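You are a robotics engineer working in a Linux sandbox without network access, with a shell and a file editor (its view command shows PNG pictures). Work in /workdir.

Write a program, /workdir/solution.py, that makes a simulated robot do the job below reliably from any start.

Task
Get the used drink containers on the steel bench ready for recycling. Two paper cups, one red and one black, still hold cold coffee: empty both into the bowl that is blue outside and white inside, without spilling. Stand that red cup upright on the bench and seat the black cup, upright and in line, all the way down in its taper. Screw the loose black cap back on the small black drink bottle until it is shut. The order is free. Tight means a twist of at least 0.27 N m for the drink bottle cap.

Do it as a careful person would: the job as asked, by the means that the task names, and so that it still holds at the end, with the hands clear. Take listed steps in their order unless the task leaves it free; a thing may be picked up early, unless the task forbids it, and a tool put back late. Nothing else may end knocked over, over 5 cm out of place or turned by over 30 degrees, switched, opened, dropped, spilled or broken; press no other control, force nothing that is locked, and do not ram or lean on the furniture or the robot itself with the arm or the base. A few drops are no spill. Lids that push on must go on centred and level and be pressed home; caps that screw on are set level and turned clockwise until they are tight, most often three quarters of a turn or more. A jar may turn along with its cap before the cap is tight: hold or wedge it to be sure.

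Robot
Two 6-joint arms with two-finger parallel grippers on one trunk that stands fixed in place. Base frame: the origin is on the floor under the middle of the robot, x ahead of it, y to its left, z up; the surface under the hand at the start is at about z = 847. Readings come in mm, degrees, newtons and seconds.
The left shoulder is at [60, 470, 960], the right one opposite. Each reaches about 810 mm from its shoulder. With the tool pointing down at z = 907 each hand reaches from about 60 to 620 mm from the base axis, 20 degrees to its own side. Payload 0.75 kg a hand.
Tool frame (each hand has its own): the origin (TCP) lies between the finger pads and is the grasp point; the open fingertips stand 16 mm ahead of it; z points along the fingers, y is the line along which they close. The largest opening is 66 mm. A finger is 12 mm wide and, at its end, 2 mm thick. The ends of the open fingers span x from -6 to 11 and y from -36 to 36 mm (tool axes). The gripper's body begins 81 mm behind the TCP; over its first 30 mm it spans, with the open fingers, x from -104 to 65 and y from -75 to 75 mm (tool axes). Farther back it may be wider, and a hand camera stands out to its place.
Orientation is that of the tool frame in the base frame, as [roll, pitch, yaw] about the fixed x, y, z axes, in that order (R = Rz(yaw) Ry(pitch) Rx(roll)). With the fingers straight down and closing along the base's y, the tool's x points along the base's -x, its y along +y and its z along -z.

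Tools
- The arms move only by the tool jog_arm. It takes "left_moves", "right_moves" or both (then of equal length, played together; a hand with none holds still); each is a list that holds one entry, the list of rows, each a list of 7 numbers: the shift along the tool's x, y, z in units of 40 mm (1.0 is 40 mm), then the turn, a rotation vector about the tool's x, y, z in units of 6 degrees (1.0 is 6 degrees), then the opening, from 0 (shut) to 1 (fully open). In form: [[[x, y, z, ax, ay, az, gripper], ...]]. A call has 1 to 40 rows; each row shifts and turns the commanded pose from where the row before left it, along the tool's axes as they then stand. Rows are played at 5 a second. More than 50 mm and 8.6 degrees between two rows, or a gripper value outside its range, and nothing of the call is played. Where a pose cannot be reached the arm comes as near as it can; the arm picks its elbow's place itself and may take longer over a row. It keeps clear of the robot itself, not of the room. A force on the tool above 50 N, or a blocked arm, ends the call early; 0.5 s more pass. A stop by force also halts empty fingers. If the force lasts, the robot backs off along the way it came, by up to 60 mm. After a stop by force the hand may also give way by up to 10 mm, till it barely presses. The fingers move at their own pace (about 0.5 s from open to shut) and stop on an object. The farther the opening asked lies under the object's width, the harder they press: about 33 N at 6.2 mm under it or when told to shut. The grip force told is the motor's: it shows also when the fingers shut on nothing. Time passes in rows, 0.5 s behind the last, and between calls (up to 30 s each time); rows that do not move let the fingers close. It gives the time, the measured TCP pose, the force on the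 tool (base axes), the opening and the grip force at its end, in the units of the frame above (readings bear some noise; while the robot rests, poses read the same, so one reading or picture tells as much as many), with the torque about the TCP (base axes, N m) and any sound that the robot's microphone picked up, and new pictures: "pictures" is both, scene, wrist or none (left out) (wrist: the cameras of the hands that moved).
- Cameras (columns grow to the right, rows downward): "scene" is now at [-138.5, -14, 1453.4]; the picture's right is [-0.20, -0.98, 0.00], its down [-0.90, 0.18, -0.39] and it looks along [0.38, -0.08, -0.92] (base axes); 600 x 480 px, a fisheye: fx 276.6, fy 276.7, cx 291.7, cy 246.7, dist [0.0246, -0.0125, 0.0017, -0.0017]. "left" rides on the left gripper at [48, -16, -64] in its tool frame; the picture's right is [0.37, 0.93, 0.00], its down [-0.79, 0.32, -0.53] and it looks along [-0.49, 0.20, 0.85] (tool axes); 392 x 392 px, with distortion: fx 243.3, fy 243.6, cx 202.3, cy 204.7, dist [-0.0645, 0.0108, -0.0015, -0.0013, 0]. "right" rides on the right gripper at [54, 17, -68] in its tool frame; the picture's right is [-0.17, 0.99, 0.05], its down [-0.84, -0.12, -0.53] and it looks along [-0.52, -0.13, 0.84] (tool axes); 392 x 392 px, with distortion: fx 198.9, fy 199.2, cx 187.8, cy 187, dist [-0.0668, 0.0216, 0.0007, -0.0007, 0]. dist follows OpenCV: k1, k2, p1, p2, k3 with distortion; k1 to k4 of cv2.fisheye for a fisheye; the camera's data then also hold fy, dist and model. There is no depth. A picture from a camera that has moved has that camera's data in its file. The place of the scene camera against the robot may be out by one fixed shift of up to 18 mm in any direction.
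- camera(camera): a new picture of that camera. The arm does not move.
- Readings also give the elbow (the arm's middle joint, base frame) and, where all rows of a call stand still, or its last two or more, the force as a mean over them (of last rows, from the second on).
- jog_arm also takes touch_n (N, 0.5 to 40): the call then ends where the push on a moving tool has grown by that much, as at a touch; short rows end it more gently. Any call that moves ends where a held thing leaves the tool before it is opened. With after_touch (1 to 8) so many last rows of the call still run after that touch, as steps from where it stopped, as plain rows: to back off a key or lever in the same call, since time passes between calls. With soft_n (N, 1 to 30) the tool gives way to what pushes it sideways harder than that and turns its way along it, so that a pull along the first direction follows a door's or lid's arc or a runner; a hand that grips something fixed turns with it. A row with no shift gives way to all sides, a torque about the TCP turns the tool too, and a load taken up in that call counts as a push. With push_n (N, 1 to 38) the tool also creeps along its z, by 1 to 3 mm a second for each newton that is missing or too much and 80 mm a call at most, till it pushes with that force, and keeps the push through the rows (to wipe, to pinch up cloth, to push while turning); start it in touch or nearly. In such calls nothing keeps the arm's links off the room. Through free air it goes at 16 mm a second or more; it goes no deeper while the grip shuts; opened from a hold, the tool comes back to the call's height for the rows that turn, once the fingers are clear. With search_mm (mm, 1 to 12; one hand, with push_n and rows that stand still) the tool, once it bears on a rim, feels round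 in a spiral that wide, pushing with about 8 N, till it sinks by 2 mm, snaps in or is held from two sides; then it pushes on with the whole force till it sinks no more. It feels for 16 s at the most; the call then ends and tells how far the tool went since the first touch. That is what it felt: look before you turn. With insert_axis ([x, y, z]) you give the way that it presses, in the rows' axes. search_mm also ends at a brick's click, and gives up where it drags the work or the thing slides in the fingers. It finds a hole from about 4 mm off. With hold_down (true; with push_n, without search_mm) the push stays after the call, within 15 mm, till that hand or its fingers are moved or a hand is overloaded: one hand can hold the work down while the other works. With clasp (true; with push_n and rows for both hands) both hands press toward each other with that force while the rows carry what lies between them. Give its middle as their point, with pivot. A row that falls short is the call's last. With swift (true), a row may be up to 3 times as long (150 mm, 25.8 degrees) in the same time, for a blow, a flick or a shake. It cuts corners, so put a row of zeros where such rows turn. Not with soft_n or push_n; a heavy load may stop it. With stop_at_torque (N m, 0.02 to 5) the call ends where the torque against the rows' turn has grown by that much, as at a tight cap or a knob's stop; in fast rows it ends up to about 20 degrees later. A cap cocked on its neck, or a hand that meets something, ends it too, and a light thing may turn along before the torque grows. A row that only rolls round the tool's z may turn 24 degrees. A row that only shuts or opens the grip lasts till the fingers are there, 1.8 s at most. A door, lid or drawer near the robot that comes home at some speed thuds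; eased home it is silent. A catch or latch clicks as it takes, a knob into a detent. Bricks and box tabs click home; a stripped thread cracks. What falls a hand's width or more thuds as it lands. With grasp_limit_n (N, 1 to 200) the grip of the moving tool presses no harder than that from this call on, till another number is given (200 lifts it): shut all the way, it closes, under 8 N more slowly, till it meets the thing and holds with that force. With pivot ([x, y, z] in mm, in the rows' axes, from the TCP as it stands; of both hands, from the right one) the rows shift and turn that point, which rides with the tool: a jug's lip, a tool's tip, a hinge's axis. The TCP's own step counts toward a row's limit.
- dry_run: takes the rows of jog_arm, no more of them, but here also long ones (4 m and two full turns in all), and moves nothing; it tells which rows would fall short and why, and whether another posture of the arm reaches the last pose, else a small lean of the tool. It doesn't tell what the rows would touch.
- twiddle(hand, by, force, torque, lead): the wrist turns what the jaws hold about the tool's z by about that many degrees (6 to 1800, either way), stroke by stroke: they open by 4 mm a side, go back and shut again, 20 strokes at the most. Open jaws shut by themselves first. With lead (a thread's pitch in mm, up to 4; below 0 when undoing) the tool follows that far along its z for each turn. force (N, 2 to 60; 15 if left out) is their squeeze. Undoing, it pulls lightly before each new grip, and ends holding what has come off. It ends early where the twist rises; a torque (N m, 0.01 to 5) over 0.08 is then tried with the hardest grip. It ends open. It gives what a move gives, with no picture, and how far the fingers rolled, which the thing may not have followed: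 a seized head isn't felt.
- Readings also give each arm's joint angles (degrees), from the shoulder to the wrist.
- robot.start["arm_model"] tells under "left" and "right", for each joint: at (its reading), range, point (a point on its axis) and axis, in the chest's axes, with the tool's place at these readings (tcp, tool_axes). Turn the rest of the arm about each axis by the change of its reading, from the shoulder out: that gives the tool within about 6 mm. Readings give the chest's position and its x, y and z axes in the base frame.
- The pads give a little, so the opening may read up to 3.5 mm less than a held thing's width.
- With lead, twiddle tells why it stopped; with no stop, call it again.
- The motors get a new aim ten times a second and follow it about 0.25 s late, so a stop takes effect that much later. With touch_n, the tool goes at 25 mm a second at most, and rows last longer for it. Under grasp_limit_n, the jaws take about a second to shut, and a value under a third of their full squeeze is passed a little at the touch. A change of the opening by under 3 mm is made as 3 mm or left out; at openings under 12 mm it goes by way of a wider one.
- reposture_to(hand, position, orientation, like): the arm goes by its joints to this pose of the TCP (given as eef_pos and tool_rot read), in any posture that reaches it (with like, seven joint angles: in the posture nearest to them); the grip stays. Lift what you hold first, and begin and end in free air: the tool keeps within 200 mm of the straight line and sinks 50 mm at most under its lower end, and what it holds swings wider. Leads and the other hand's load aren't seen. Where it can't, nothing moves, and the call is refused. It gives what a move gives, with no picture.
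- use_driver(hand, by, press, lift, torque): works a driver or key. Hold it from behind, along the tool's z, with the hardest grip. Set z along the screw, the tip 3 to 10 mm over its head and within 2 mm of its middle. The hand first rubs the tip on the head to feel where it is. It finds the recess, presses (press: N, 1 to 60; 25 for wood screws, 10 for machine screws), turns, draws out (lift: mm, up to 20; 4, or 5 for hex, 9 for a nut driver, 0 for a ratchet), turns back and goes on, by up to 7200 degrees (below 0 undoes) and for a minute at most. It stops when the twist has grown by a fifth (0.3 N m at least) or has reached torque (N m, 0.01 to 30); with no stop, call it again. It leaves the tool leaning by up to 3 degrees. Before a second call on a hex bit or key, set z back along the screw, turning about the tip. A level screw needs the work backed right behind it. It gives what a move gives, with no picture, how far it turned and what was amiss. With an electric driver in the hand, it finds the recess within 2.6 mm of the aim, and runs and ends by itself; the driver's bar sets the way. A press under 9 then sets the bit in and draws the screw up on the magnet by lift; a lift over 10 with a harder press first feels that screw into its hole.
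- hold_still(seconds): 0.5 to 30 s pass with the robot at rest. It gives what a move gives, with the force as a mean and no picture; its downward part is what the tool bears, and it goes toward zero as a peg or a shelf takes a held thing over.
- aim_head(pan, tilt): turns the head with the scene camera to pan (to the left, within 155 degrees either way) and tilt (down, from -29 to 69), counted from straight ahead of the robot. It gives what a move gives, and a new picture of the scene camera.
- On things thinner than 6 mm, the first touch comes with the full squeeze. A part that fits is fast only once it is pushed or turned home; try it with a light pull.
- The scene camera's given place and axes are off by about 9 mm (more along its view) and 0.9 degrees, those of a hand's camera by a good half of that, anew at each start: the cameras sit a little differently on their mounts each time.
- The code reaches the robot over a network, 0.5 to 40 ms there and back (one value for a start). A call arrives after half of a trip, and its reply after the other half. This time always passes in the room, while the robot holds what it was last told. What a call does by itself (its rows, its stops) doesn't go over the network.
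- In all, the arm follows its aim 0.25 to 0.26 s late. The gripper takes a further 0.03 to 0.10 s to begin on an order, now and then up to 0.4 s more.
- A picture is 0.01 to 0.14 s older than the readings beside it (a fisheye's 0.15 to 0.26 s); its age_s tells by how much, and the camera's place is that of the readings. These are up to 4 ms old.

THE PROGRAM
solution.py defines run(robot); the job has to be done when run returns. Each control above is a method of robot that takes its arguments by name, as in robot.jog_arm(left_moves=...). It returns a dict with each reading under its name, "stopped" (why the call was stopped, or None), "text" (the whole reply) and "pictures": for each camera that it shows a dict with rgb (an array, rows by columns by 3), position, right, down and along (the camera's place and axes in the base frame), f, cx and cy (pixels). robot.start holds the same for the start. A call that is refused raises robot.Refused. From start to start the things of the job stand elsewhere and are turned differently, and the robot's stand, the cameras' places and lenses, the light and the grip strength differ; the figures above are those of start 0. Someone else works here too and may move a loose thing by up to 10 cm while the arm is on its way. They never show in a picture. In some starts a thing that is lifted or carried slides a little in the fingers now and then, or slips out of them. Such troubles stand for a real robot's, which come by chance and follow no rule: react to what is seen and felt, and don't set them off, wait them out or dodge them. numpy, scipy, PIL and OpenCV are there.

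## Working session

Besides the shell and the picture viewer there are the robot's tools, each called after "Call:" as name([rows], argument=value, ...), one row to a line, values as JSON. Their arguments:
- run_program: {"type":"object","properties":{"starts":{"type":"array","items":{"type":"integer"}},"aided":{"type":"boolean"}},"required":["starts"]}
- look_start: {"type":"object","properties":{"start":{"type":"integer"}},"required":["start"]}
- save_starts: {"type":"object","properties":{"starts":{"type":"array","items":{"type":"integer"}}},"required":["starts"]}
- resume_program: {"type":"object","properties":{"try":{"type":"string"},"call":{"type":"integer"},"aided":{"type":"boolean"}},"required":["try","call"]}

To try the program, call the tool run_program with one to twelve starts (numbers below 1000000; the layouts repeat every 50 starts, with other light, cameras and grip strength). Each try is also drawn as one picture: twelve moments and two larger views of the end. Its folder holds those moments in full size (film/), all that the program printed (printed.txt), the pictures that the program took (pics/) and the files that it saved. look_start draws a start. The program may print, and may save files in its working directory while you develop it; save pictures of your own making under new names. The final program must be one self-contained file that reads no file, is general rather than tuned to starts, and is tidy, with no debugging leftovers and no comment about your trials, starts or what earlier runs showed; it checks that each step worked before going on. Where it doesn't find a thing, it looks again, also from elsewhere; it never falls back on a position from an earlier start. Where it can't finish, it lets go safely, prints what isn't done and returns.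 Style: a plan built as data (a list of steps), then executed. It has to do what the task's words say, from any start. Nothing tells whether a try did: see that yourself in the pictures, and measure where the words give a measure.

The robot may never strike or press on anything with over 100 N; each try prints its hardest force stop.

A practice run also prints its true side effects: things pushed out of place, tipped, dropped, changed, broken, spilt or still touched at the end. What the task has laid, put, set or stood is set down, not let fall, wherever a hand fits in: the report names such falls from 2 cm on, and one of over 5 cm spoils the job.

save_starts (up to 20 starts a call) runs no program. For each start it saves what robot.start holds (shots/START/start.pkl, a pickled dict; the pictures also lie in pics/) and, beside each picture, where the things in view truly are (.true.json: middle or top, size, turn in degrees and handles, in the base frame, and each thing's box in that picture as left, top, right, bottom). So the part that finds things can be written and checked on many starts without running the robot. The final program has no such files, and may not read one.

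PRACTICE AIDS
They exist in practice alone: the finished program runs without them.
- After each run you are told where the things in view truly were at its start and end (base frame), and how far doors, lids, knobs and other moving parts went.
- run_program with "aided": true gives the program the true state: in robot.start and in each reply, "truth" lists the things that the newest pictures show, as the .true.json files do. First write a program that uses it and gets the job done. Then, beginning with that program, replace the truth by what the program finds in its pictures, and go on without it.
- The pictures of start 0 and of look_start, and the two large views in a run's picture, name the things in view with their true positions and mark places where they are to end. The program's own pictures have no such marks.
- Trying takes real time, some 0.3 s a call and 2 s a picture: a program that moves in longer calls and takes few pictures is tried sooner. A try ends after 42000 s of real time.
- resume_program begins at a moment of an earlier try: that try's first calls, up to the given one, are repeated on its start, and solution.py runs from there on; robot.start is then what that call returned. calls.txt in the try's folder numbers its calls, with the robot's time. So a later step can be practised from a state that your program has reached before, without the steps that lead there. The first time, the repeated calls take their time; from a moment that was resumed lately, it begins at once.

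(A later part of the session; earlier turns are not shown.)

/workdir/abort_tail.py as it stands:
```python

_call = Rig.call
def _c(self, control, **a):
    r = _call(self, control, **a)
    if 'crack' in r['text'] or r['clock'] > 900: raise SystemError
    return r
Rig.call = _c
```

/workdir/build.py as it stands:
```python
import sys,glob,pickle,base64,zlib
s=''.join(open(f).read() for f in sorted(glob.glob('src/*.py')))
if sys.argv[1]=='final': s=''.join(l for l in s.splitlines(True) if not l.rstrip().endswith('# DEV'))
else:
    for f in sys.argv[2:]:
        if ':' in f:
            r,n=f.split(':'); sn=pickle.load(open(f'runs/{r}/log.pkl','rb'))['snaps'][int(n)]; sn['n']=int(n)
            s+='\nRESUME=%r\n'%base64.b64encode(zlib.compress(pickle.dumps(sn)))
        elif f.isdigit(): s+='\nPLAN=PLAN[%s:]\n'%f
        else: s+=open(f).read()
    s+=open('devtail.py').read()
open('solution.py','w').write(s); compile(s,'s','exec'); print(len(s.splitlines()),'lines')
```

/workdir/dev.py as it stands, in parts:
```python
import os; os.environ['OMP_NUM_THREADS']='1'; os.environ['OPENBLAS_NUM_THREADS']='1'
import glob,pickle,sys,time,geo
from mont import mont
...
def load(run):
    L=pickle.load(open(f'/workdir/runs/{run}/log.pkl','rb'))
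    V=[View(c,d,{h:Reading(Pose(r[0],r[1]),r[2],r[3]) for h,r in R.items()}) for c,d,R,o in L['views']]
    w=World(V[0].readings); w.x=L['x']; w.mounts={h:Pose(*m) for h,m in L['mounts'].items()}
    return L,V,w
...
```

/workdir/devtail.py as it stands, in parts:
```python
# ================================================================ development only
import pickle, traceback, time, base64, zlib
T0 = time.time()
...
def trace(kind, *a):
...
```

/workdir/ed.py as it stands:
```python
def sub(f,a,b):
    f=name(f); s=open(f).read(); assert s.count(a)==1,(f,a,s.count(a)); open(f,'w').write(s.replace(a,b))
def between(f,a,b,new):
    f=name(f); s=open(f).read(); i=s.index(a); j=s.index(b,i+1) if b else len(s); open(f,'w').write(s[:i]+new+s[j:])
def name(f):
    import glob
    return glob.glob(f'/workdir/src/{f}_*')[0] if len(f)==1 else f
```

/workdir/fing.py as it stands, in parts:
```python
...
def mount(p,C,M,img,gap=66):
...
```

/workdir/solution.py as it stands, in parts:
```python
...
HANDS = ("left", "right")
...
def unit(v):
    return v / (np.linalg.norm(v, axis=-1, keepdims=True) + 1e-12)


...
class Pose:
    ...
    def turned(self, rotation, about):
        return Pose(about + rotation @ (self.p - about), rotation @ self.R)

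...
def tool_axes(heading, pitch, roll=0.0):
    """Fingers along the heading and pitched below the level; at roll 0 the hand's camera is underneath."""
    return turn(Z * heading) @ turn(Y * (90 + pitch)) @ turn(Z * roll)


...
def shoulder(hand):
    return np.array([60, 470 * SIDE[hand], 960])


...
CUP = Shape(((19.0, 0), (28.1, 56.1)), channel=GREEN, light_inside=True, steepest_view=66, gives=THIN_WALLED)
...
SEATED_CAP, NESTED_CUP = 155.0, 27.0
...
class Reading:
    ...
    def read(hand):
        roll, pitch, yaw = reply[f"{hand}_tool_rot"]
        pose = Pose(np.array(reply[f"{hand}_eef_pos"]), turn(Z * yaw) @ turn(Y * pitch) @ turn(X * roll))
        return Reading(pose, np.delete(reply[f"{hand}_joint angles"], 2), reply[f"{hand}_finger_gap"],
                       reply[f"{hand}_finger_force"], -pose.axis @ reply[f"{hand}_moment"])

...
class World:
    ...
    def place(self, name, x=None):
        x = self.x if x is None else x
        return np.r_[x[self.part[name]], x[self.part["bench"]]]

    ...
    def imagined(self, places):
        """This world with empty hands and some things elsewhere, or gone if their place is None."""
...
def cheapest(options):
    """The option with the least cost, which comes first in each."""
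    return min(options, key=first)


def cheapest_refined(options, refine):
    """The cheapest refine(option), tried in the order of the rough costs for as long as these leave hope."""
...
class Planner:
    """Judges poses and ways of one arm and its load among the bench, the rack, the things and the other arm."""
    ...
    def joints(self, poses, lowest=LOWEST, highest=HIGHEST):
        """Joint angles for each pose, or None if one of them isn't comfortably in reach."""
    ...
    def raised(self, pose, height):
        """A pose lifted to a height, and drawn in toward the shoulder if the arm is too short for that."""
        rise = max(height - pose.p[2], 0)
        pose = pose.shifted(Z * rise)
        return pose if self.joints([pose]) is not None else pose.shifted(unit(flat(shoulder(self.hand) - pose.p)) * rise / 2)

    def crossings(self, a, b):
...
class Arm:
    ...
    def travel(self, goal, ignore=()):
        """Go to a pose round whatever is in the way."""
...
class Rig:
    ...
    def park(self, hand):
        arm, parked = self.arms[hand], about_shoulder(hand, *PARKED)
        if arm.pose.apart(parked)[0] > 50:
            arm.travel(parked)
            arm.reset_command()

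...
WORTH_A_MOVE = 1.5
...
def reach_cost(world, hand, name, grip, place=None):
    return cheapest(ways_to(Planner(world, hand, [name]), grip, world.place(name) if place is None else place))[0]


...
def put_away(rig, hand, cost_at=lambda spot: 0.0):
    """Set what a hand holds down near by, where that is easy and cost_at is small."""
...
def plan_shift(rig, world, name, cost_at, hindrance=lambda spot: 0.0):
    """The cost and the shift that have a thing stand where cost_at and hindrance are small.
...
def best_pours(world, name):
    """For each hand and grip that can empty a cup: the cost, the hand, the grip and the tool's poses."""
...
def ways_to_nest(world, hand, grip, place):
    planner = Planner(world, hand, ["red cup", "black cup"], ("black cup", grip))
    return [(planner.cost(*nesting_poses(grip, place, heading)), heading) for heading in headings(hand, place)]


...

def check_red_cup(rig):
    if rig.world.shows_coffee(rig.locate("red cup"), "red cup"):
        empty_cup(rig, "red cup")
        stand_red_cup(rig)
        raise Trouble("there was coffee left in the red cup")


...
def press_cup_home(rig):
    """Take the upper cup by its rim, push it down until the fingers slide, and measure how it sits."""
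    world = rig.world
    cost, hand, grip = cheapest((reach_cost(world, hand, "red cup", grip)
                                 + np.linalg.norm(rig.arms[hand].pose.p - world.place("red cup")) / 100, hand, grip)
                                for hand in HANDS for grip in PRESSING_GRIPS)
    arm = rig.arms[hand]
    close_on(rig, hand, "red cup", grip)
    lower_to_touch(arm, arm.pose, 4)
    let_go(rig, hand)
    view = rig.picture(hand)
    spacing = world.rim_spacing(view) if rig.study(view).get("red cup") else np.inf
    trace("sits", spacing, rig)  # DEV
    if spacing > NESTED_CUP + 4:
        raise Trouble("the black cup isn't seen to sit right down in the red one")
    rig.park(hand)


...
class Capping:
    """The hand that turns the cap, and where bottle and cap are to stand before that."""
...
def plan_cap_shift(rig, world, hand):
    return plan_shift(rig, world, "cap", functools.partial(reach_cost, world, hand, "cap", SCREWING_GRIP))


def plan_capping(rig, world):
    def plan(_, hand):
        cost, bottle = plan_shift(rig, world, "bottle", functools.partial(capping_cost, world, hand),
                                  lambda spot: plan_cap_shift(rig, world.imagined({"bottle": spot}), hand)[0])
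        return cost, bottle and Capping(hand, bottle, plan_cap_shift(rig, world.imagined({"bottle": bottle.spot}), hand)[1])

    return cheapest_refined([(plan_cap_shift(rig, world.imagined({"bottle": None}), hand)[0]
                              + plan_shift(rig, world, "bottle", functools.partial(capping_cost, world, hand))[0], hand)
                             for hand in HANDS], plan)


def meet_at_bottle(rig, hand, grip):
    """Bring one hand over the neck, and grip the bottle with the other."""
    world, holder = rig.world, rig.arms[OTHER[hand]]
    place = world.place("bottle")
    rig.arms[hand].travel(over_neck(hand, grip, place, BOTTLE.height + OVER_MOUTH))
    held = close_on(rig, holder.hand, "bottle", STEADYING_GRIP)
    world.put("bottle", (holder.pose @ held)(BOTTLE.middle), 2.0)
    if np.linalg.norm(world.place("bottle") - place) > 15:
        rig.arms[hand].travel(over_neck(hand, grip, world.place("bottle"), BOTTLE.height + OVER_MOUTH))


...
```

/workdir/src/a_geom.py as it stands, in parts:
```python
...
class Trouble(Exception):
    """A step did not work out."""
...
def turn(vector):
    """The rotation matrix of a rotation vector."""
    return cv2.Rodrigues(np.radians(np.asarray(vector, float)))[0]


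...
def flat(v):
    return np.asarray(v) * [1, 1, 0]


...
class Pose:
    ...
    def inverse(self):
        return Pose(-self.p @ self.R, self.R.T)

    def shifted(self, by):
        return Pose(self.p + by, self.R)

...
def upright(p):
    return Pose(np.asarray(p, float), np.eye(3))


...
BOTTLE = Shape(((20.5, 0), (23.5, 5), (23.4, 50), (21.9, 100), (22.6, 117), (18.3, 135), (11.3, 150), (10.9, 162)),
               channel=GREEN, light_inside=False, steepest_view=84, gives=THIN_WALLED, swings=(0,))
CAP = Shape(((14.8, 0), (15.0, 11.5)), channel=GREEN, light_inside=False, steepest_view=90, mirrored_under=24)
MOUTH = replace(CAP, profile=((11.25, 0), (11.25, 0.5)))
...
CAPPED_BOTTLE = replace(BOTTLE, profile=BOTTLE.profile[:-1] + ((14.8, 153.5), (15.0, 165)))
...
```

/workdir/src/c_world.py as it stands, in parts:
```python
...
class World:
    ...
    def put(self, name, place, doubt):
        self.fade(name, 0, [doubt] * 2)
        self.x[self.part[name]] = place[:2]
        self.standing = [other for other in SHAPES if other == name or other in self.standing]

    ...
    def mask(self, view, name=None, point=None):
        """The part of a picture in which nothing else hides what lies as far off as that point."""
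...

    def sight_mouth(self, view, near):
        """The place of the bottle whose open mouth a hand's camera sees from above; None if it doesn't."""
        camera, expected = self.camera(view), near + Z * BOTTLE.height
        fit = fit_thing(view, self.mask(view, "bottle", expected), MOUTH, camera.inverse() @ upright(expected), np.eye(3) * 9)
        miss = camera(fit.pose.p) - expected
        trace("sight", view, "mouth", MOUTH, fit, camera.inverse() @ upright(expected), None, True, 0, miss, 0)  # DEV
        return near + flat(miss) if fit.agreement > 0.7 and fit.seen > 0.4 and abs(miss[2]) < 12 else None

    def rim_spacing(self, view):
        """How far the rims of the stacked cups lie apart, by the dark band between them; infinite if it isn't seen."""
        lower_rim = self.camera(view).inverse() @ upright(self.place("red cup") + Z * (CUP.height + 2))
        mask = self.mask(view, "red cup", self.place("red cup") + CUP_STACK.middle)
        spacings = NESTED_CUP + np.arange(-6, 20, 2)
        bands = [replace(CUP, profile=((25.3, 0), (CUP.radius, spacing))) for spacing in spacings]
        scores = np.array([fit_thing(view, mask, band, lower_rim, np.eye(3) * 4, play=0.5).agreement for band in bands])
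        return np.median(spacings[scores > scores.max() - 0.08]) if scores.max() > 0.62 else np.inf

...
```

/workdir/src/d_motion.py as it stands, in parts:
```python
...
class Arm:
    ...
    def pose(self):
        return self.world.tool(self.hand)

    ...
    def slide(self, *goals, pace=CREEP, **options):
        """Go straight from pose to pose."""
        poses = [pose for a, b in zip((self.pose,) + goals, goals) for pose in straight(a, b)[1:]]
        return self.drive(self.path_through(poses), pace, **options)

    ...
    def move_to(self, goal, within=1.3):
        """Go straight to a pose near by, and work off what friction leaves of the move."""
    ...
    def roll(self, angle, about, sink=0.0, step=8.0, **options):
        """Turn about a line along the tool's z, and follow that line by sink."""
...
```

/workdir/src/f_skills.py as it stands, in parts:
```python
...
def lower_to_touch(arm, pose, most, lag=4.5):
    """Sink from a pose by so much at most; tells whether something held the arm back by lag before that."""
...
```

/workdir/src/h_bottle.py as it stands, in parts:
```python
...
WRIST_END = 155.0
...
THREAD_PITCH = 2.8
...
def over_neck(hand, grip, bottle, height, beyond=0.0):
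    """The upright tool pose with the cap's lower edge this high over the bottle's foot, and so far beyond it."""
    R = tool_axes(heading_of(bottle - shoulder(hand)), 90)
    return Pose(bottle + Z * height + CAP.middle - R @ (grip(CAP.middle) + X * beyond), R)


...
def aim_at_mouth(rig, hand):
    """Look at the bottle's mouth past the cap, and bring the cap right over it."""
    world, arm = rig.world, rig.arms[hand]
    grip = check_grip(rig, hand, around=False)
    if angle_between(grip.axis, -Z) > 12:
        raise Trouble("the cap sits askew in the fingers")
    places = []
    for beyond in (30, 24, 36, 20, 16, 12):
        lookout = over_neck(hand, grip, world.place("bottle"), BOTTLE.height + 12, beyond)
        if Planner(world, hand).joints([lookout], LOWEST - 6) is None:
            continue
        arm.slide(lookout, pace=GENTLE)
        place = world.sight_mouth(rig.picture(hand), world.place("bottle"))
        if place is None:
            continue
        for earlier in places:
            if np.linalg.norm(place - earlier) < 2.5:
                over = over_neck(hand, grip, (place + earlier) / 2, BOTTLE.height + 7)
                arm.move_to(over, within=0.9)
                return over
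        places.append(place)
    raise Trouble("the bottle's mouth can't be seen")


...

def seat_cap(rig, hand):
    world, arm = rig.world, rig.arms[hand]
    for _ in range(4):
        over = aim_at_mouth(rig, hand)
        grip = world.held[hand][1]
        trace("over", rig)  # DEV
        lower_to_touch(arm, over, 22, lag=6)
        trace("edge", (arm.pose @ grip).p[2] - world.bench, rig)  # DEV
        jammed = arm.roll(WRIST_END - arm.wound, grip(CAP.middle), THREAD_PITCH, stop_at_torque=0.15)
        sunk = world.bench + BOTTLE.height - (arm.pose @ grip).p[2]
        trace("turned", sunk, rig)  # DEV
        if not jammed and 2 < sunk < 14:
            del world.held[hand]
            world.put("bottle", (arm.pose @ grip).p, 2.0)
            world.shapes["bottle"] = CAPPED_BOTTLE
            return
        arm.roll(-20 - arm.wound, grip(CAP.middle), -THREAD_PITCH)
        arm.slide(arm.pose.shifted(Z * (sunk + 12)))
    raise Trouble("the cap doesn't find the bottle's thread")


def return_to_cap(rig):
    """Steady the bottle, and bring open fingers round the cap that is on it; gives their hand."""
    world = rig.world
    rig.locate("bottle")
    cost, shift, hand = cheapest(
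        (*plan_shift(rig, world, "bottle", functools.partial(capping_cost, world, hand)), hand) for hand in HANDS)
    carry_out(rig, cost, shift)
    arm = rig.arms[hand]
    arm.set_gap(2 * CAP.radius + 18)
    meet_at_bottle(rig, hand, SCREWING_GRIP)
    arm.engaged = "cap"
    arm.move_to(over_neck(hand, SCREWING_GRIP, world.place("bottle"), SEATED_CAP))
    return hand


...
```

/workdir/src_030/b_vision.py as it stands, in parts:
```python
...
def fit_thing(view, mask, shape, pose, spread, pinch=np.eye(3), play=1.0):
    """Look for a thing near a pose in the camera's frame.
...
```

```bash
cd /workdir && cat > /tmp/e.py <<'E'
from ed import *
between('c','    def sight_mouth(','    def rim_spacing','''    def sight_mouth(self, view, near):
        """The place of the bottle whose open mouth a hand's camera sees from above; None if it doesn't."""
        camera, lip = self.camera(view), near + Z * (BOTTLE.height + 2)
        fit = fit_thing(view, self.mask(view, "bottle", lip), MOUTH, camera.inverse() @ upright(lip), np.eye(3) * 9)
        ray, drop = camera.R @ fit.pose.p, lip[2] - camera.p[2]
        trace("sight", view, "mouth", MOUTH, fit, camera.inverse() @ upright(lip), None, True, 0, camera(fit.pose.p) - lip, 0)  # DEV
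        if fit.agreement < 0.7 or fit.seen < 0.4 or abs(ray[2] - drop) > 12:
            return None
        return near + flat(camera.p + ray * drop / ray[2] - lip)

''')
between('h','def seat_cap(','def return_to_cap','''def seat_cap(rig, hand):
    """Lower the cap over the lip, a little aside each time that it rests on it, and give it a first turn."""
    world, arm = rig.world, rig.arms[hand]

    def sunk():
        return world.bench + BOTTLE.height - (arm.pose @ grip).p[2]

    for aside in (0 * X, 0 * X, -X, Y, X, -Y):
        over = aim_at_mouth(rig, hand).shifted(aside)
        grip = world.held[hand][1]
        arm.move_to(over, within=0.9)
        trace("over", rig)  # DEV
        lower_to_touch(arm, over, 22, lag=6)
        trace("edge", (arm.pose @ grip).p[2] - world.bench, rig)  # DEV
        if sunk() > 2:
            jammed = arm.roll(WRIST_END - arm.wound, grip(CAP.middle), THREAD_PITCH, stop_at_torque=0.15)
            trace("turned", sunk(), rig)  # DEV
            if not jammed and 2 < sunk() < 14:
                del world.held[hand]
                world.put("bottle", (arm.pose @ grip).p, 2.0)
                world.shapes["bottle"] = CAPPED_BOTTLE
                return
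            arm.roll(-20 - arm.wound, grip(CAP.middle), -THREAD_PITCH)
        arm.slide(arm.pose.shifted(Z * (sunk() + 12)))
    raise Trouble("the cap doesn't find the bottle's thread")


''')
sub('h','''                over = over_neck(hand, grip, (place + earlier) / 2, BOTTLE.height + 7)
                arm.move_to(over, within=0.9)
                return over
''','''                return over_neck(hand, grip, (place + earlier) / 2, BOTTLE.height + 7)
''')
sub('h','past the cap, and bring the cap right over it."""','past the cap; gives the tool pose with the cap right over it."""')
E
PYTHONPATH=. python3 /tmp/e.py; cat src/a_geom.py
```

```text
"""Empty two paper cups into a bowl, nest them, and screw the cap back on a drink bottle.

Every thing of the job is a solid of revolution with a dark outside, so it is found by fitting its
outline to the edges in a picture. One Kalman filter turns these sightings into the places of the
things and into the errors of the arms and the scene camera. PLAN, at the end, lists the steps.
Lengths are in mm and angles in degrees, unless a name says otherwise.
"""
import contextlib
import copy
import functools
import itertools
import re
from dataclasses import dataclass, replace

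import cv2
import numpy as np
from scipy.spatial import ConvexHull
from scipy.spatial.transform import Rotation

HANDS = ("left", "right")
SIDE = {"left": 1.0, "right": -1.0}
OTHER = {"left": "right", "right": "left"}
X, Y, Z = np.eye(3)


class Trouble(Exception):
    """A step did not work out."""


def first(option):
    return option[0]


# ---------------------------------------------------------------- geometry

def unit(v):
    return v / (np.linalg.norm(v, axis=-1, keepdims=True) + 1e-12)


def turn(vector):
    """The rotation matrix of a rotation vector."""
    return cv2.Rodrigues(np.radians(np.asarray(vector, float)))[0]


def turn_vector(matrix):
    return np.degrees(cv2.Rodrigues(np.ascontiguousarray(matrix))[0].ravel())


def angle_between(a, b):
    return float(np.degrees(np.arccos(np.clip(unit(a) @ unit(b), -1, 1))))


def swing(a, b):
    """The shortest rotation that takes direction a to direction b."""
    return turn(unit(np.cross(a, b)) * angle_between(a, b))


def heading_of(v):
    return float(np.degrees(np.arctan2(v[1], v[0])))


def flat(v):
    return np.asarray(v) * [1, 1, 0]


def grid(*axes):
    return np.stack(np.meshgrid(*axes, indexing="ij"), -1).reshape(-1, len(axes)).astype(float)


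@dataclass
class Pose:
    p: np.ndarray
    R: np.ndarray

    def __matmul__(self, other):
        return Pose(self.p + self.R @ other.p, self.R @ other.R)

    def __call__(self, points):
        return np.asarray(points) @ self.R.T + self.p

    @property
    def axis(self):
        return self.R[:, 2]

    def inverse(self):
        return Pose(-self.p @ self.R, self.R.T)

    def shifted(self, by):
        return Pose(self.p + by, self.R)

    def turned(self, rotation, about):
        return Pose(about + rotation @ (self.p - about), rotation @ self.R)

    def toward(self, other, part):
        return Pose(self.p + part * (other.p - self.p), self.R @ turn(part * turn_vector(self.R.T @ other.R)))

    def apart(self, other):
        """Distance and angle to another pose."""
        return np.linalg.norm(other.p - self.p), np.linalg.norm(turn_vector(self.R.T @ other.R))


def upright(p):
    return Pose(np.asarray(p, float), np.eye(3))


def tool_axes(heading, pitch, roll=0.0):
    """Fingers along the heading and pitched below the level; at roll 0 the hand's camera is underneath."""
    return turn(Z * heading) @ turn(Y * (90 + pitch)) @ turn(Z * roll)


# ---------------------------------------------------------------- the arms

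UPPER_ARM, FOREARM, WRIST_TO_TCP = np.array([59.55, 0, 300]), 300.0, 199.7
FULL_GAP = 66.0
FINGERTIP = 16.0
FINGER_BALLS = 10


def shoulder(hand):
    return np.array([60, 470 * SIDE[hand], 960])


def links(hand, q):
    """Elbow, wrist and tool pose for six joint angles."""
    about = -SIDE[hand] * Z
    R = turn(about * q[0]) @ turn(Y * q[1])
    elbow = shoulder(hand) + R @ UPPER_ARM
    R = R @ turn(Y * q[2])
    wrist = elbow + FOREARM * R[:, 2]
    R = R @ turn(about * q[3]) @ turn(Y * q[4]) @ turn(about * q[5])
    return elbow, wrist, Pose(wrist + WRIST_TO_TCP * R[:, 2], R)


def solve_joints(hand, pose):
    """Joint angles for a tool pose, with the elbow up and a positive wrist bend; None if out of reach."""
    w = pose.p - WRIST_TO_TCP * pose.axis - shoulder(hand)
    upper, span = np.linalg.norm(UPPER_ARM), np.linalg.norm(w)
    cosine = (span ** 2 - upper ** 2 - FOREARM ** 2) / (2 * upper * FOREARM)
    if abs(cosine) > 1:
        return None
    knee, crank = np.arccos(cosine), np.arctan2(UPPER_ARM[0], UPPER_ARM[2])
    lean = np.arccos(w[2] / span) - np.arctan2(FOREARM * np.sin(knee), upper + FOREARM * cosine)
    waist, lift, elbow = heading_of(w), np.degrees(lean - crank), np.degrees(knee + crank)
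    M = (turn(Z * waist) @ turn(Y * (lift + elbow))).T @ pose.R
    side = -SIDE[hand]
    return np.array([side * waist, lift, elbow, side * heading_of(M[:, 2]), angle_between(M[:, 2], Z),
                     side * heading_of([-M[2, 0], M[2, 1]])])


def arm_balls(hand, elbow, wrist, tool, gap):
    """Balls (x, y, z, radius) that fill an arm; the first FINGER_BALLS of them are the fingers."""
    own = [(3, side * (gap / 2 + 2 + 0.25 * back), FINGERTIP - back, 3.5 + 0.22 * back)
           for side in (-1, 1) for back in (5, 15, 28, 45, 65)]
    own += [(x, y, z, 22) for x, y, z in grid((-14, 14), (-55, -28, 0, 28, 55), (-101, -130))]
    own += [(50, -16 * SIDE[hand], -80, 23), (-48, 0, -108, 32), (-76, 0, -108, 32), (0, 0, -165, 40)]
    own = np.array(own)
    limbs = np.vstack([np.linspace(wrist, elbow, 8), np.linspace(elbow, shoulder(hand), 8)])
    return np.vstack([np.column_stack([tool(own[:, :3]), own[:, 3]]), np.column_stack([limbs, np.full(16, 36)])])


def finger_corners(gap, side, backs):
    """Corners of a finger's cross sections, so far behind its tip, in the tool frame."""
    return np.array([(x, side * (gap / 2 + y), FINGERTIP - b) for b in backs
                     for x in (-1.4 - 0.35 * b, 8.2 + 0.212 * b) for y in (0.095 * b, 2.7 + 0.411 * b)])


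def finger_edges(gap):
    """Points and tangents along the fingers' outline as the hand's camera sees it, in the tool frame."""
    lines = (((-1.42, 0, FINGERTIP), (-0.35, 0.095, -1), np.linspace(3, 50, 16), 1),
             ((-1.42, 0, FINGERTIP), (1, 0, 0), np.linspace(2, 7.7, 6), -1),
             ((8.21, 2.68, FINGERTIP), (0.212, 0.411, -1), np.linspace(3, 26, 12), -1))
    points, tangents = [], []
    for side, (start, way, steps, sense) in itertools.product((-1, 1), lines):
        mirror = np.array([1, side, 1])
        points.append((start + Y * gap / 2 + np.outer(steps, way)) * mirror)
        tangents.append(np.tile(unit(way * mirror) * sense * side, (len(steps), 1)))
    return np.vstack(points), np.vstack(tangents)


# ---------------------------------------------------------------- the things

@dataclass
class Shape:
    """A solid of revolution that stands on its origin. Its outside is dark in one colour channel."""
    profile: tuple
    channel: int
    light_inside: bool
    steepest_view: float
    mirrored_under: float = -90.0
    vagueness: float = 1.0
    gives: tuple = (0.0,)
    swings: tuple = (-24, -12, 12, 24)

    def __post_init__(self):
        self.radii, self.heights = np.array(self.profile, float).T
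        self.radius, self.height = self.radii.max(), self.heights[-1]
        self.middle = Z * self.height / 2

    def radius_at(self, height):
        return np.interp(height, self.heights, self.radii)

    def surface(self, height, radians):
        height, radians = np.broadcast_arrays(height, radians)
        r = self.radius_at(height)
        return np.stack([r * np.cos(radians), r * np.sin(radians), height], -1)

    def discs(self):
        """Slices (0, 0, height, radius) from foot to top."""
        heights = np.linspace(0, self.height, int(self.height / 8) + 2)
        return np.column_stack([0 * heights, 0 * heights, heights, self.radius_at(heights)])

    def rings(self, around=12):
        return self.surface(*grid(self.heights, np.arange(around) * 2 * np.pi / around).T)

    def outline(self, eye, count):
        """Points and tangents round the part of the dark outside that is seen from eye."""
        slopes = np.diff(self.radii) / np.diff(self.heights)
        seen = (self.radii[:-1] + slopes * (eye[2] - self.heights[:-1])) / (np.hypot(*eye[:2]) + 1e-9)
        below, above = (0 if self.light_inside else np.pi * face for face in (eye[2] < 0, eye[2] > self.height))
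        corners = np.repeat(np.r_[below, np.arccos(np.clip(seen, -1, 1)), above], 2)[1:-1]
        fine = np.linspace(0, len(corners) - 1, 8 * len(corners) - 7)
        spread, height = (np.interp(fine, np.arange(len(corners)), v) for v in (corners, np.repeat(self.heights, 2)))
        facing = np.arctan2(eye[1], eye[0])
        rays = unit(self.surface(height, facing + spread) - eye)
        run = np.r_[0, np.cumsum(np.linalg.norm(np.diff(rays, axis=0), axis=1))]

        def at(parts):
            where = np.abs(parts) * run[-1]
            return self.surface(np.interp(where, run, height), facing + np.sign(parts) * np.interp(where, run, spread))

        parts = (np.arange(count) + 0.5) * 2 / count - 1
        return at(parts), unit(at(parts + 0.2 / count) - at(parts - 0.2 / count))


RED, GREEN, BLUE = range(3)
THIN_WALLED = (0.0, 0.04, 0.08, 0.11, 0.14)
CUP = Shape(((19.0, 0), (28.1, 56.1)), channel=GREEN, light_inside=True, steepest_view=66, gives=THIN_WALLED)
BOWL = Shape(((29, 0), (47, 16), (62, 35), (70.8, 52), (73.5, 67.6)),
             channel=RED, light_inside=True, steepest_view=54, vagueness=3.0)
BOTTLE = Shape(((20.5, 0), (23.5, 5), (23.4, 50), (21.9, 100), (22.6, 117), (18.3, 135), (11.3, 150), (10.9, 162)),
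               channel=GREEN, light_inside=False, steepest_view=84, gives=THIN_WALLED, swings=(0,))
CAP = Shape(((14.8, 0), (15.0, 11.5)), channel=GREEN, light_inside=False, steepest_view=90, mirrored_under=24)
MOUTH = replace(CAP, profile=((11.25, 0), (11.25, 0.5)))
SEATED_CAP, NESTED_CUP = 155.0, 27.0
CAPPED_BOTTLE = replace(BOTTLE, profile=BOTTLE.profile[:-1] + ((14.8, 153.5), (15.0, 165)))
CUP_STACK = replace(CUP, profile=((19.0, 0), (27.0, 49), (25.6, 67), (CUP.radius, CUP.height + NESTED_CUP)), vagueness=3.0)
SHAPES = {"bowl": BOWL, "bottle": BOTTLE, "red cup": CUP, "black cup": CUP, "cap": CAP}
```

```bash
cd /workdir && grep -c "sunk()" src/h_bottle.py && sed -i '/^import re$/d' src/a_geom.py && sed -i 's/^import pickle, traceback/import re, pickle, traceback/' devtail.py && sed -i 's/^import glob,pickle/import re,glob,pickle/' dev.py && python3 build.py final && (python3 -m pyflakes solution.py 2>&1 | head); awk 'length>120{print FILENAME":"FNR": "length}' solution.py | wc -l; grep -v "# DEV" src/*.py | awk -F: 'length($0)-length($1)>121'; python3 - <<'E'
import ast,re,collections
s=open('solution.py').read(); t=ast.parse(s)
words=collections.Counter(re.findall(r'\w+',s))
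for n in ast.walk(t):
    if isinstance(n,(ast.FunctionDef,ast.ClassDef)) and words[n.name]<2: print('unused',n.name)
    if isinstance(n,ast.Name) and isinstance(n.ctx,ast.Store) and words[n.id]<2: print('unused',n.id)
    if isinstance(n,ast.Attribute) and isinstance(n.ctx,ast.Store) and words[n.attr]<2: print('unused attr',n.attr)
    if isinstance(n,ast.FunctionDef):
        st={x.id for x in ast.walk(n) if isinstance(x,ast.Name) and isinstance(x.ctx,ast.Store)}|{a.arg for a in n.args.args}
        ld={x.id for x in ast.walk(n) if isinstance(x,ast.Name) and isinstance(x.ctx,ast.Load)}
        if st-ld-{'_','self'}: print(n.name,st-ld)
E
grep -n "ignore=\|ignore)" solution.py | cut -c1-120; grep -n "roll=\|tool_axes(" solution.py | cut -c1-120;  grep -n "#" solution.py | cut -c1-100
```

```text
5
1848 lines
python3.13: No module named pyflakes
11
src/a_geom.py:CUP_STACK = replace(CUP, profile=((19.0, 0), (27.0, 49), (25.6, 67), (CUP.radius, CUP.height + NESTED_CUP)), vagueness=3.0)
src/b_vision.py:        dense = cv2.morphologyEx(np.uint8(dense), cv2.MORPH_OPEN, cv2.getStructuringElement(cv2.MORPH_ELLIPSE, (13, 13)))
src/c_world.py:        return all(np.linalg.norm(flat(spot - self.place(other))) > self.shapes[name].radius + self.shapes[other].radius + 20
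src/c_world.py:                pose, pinch = mount.inverse() @ grip.turned(turn(Y * lean), Z), np.eye(3) - give * np.outer(grip.R[1], grip.R[1])
src/d_motion.py:        return pose if self.joints([pose]) is not None else pose.shifted(unit(flat(shoulder(self.hand) - pose.p)) * rise / 2)
src/d_motion.py:    return np.where(sense > 0, [0.1, -0.15, -0.05, 0.15, 0.05, 0.15], [-0.1, -wrist_reach / 205, -0.75, -0.15, -0.25, -0.15])
src/g_cups.py:    _, pourer, grip, pour = cheapest((cost + min(reach_cost(resting, side, "black cup", grip), WORTH_A_MOVE), side, grip, poses)
src/g_cups.py:        costs = [reach_cost(then, pourer, "black cup", grip), Planner(later, pourer, (), ("black cup", grip)).cost(*pour[::4])]
src/g_cups.py:    put_away(rig, hand, lambda spot: min(cheapest(ways_to_nest(cleared, pourer, grip, spot))[0], 4) + hindrance(spot) - least)
src/g_cups.py:        return cheapest((cost + cheapest(ways_to_nest(world, hand, grip, place))[0], hand, grip) for cost, hand, grip in takes)
src/h_bottle.py:        return cost, bottle and Capping(hand, bottle, plan_cap_shift(rig, world.imagined({"bottle": bottle.spot}), hand)[1])
press_cup_home {'cost'}
unused __matmul__
unused __call__
unused __post_init__
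797:    def __init__(self, world, hand, ignore=(), load=None):
980:    def travel(self, goal, ignore=()):
983:            path = Planner(self.world, self.hand, ignore).route(self.pose, goal)
105:def tool_axes(heading, pitch, roll=0.0):
1030:                tool_axes(heading + SIDE[hand] * splay, pitch))
1158:    R = tool_axes(0, pitch).T
1597:    R = tool_axes(heading_of(bottle - shoulder(hand)), 90)
33:# ---------------------------------------------------------------- geometry
110:# ---------------------------------------------------------------- the arms
179:# ---------------------------------------------------------------- the things
249:# ---------------------------------------------------------------- pictures
469:# ---------------------------------------------------------------- what is known
767:# ---------------------------------------------------------------- planning ways
886:# ---------------------------------------------------------------- moving
1024:# ---------------------------------------------------------------- looking round
1154:# ---------------------------------------------------------------- taking and setting down
1392:# ---------------------------------------------------------------- the cups
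1584:# ---------------------------------------------------------------- the bottle
1772:# ---------------------------------------------------------------- the plan
```

```bash
cd /workdir && cat > /tmp/e.py <<'E'
from ed import *
sub('a','(CUP.radius, CUP.height + NESTED_CUP)), vagueness=3.0)','(CUP.radius, CUP.height + NESTED_CUP)),\n                    vagueness=3.0)')
between('a','def tool_axes(','# -------','''def tool_axes(heading, pitch):
    """Fingers along the heading and pitched below the level, with the hand's camera underneath."""
    return turn(Z * heading) @ turn(Y * (90 + pitch))


''')
sub('b','''        dense = cv2.morphologyEx(np.uint8(dense), cv2.MORPH_OPEN, cv2.getStructuringElement(cv2.MORPH_ELLIPSE, (13, 13)))
''','''        disc = cv2.getStructuringElement(cv2.MORPH_ELLIPSE, (13, 13))
        dense = cv2.morphologyEx(np.uint8(dense), cv2.MORPH_OPEN, disc)
''')
sub('c','''        return all(np.linalg.norm(flat(spot - self.place(other))) > self.shapes[name].radius + self.shapes[other].radius + 20
''','''        needed = self.shapes[name].radius + 20
        return all(np.linalg.norm(flat(spot - self.place(other))) > needed + self.shapes[other].radius
''')
sub('c','''                pose, pinch = mount.inverse() @ grip.turned(turn(Y * lean), Z), np.eye(3) - give * np.outer(grip.R[1], grip.R[1])
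''','''                pose = mount.inverse() @ grip.turned(turn(Y * lean), Z)
                pinch = np.eye(3) - give * np.outer(grip.R[1], grip.R[1])
''')
sub('d','''        pose = pose.shifted(Z * rise)
        return pose if self.joints([pose]) is not None else pose.shifted(unit(flat(shoulder(self.hand) - pose.p)) * rise / 2)
''','''        pose, inward = pose.shifted(Z * rise), unit(flat(shoulder(self.hand) - pose.p))
        return pose if self.joints([pose]) is not None else pose.shifted(inward * rise / 2)
''')
sub('d','[0.1, -0.15, -0.05, 0.15, 0.05, 0.15], [-0.1,','[0.1, -0.15, -0.05, 0.15, 0.05, 0.15],\n                    [-0.1,')
sub('d','def travel(self, goal, ignore=()):','def travel(self, goal):')
sub('d','Planner(self.world, self.hand, ignore).route','Planner(self.world, self.hand).route')
between('g','    _, pourer, grip, pour = cheapest(','def check_red_cup','''    _, pourer, grip, pour = cheapest(
        (cost + min(reach_cost(resting, side, "black cup", grip), WORTH_A_MOVE), side, grip, poses)
        for cost, side, grip, poses in best_pours(cleared, "black cup"))
    _, capping = plan_capping(rig, cleared)

    def hindrance(spot):
        then, later = resting.imagined({"red cup": spot}), cleared.imagined({"red cup": spot})
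        costs = [reach_cost(then, pourer, "black cup", grip),
                 Planner(later, pourer, (), ("black cup", grip)).cost(*pour[::4])]
        return np.minimum(costs + (capping.costs(later) if capping else []), 6).sum()

    def cost_at(spot):
        return min(cheapest(ways_to_nest(cleared, pourer, grip, spot))[0], 4) + hindrance(spot) - least

    least = hindrance(None)
    put_away(rig, hand, cost_at)
    rig.park(hand)


''')
sub('g','place))[0], hand, grip) for cost, hand, grip in takes)','place))[0], hand, grip)\n                        for cost, hand, grip in takes)')
sub('g','''    cost, hand, grip = cheapest((reach_cost(world, hand, "red cup", grip)
                                 + np.linalg.norm(rig.arms[hand].pose.p - world.place("red cup")) / 100, hand, grip)
                                for hand''','''    _, hand, grip = cheapest((reach_cost(world, hand, "red cup", grip)
                              + np.linalg.norm(rig.arms[hand].pose.p - world.place("red cup")) / 100, hand, grip)
                             for hand''')
between('h','def plan_capping(','def meet_at_bottle','''def plan_capping(rig, world):
    def cap_shift(hand, bottle):
        return plan_cap_shift(rig, world.imagined({"bottle": bottle}), hand)

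    def bottle_shift(hand, hindrance):
        return plan_shift(rig, world, "bottle", functools.partial(capping_cost, world, hand), hindrance)

    def plan(_, hand):
        cost, bottle = bottle_shift(hand, lambda spot: cap_shift(hand, spot)[0])
        return cost, bottle and Capping(hand, bottle, cap_shift(hand, bottle.spot)[1])

    rough = [(cap_shift(hand, None)[0] + bottle_shift(hand, lambda spot: 0.0)[0], hand) for hand in HANDS]
    return cheapest_refined(rough, plan)


''')
E
PYTHONPATH=. python3 /tmp/e.py && python3 build.py final && awk 'length>120' solution.py | wc -l; python3 - <<'E'
import glob,json,collections
c=collections.Counter()
for f in glob.glob('/workdir/shots/*/pics/*scene*.true.json'):
    T=json.load(open(f)); T=T if isinstance(T,list) else T.get('things',T)
    c[str([(t.get('tilt'),t.get('size')) for t in T if t['name']=='drink bottle cap'])]+=1
print(c)
E
timeout 500 python3 t_dry.py 1 8 9 5 3 59 8/1 9/4 2>&1 | cut -c1-150; python3 build.py dev exp_tail.py abort_tail.py
```

```text
1863 lines
0
Counter({'[(0, [31.0, 30.0, 12.0])]': 40})
1 25s 1212r pour r1.7/50 put0.2 bot>r(350,-125) 3.1 bot>r(550,-225) 1.9 
8 19s 1160r pour l2.2/43 put0.4 pour l2.1/43 bot>r(450,-150) 6.3 cap>r(525,-200) 3.2 
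9 29s 1362r pour l2.2/43 put0.4 bot>r(400,175) 6.9 cap>r(425,75) 2.8 bot>r(675,-175) 3.0 
5 49s 1226r pour r1.5/50 put0.4 bla>l(375,50) 2.3 pour r1.4/58 bot>r(400,-150) 5.5 cap>r(475,-250) 2.2 
3 53s 1194r pour l0.9/58 put0.5 bot>r(325,-100) 4.8 cap>r(425,-175) 2.3 
59 26s 1382r pour l2.7/43 put0.8 bot>r(425,175) 7.7 cap>r(450,50) 3.1 bot>r(675,-175) 3.3 
8/1 24s 1147r pour l2.2/43 put1.4 pour l2.1/43 bot>r(450,-150) 6.4 cap>r(525,-200) 3.2 [bottle [ 0.0 71.0]]
9/4 36s 1373r pour l2.2/43 put0.6 bot>r(400,175) 8.2 cap>l(525,225) 3.1 bot>r(675,-175) 3.1 [cap [-20.0  79.0]]
1982 lines
```

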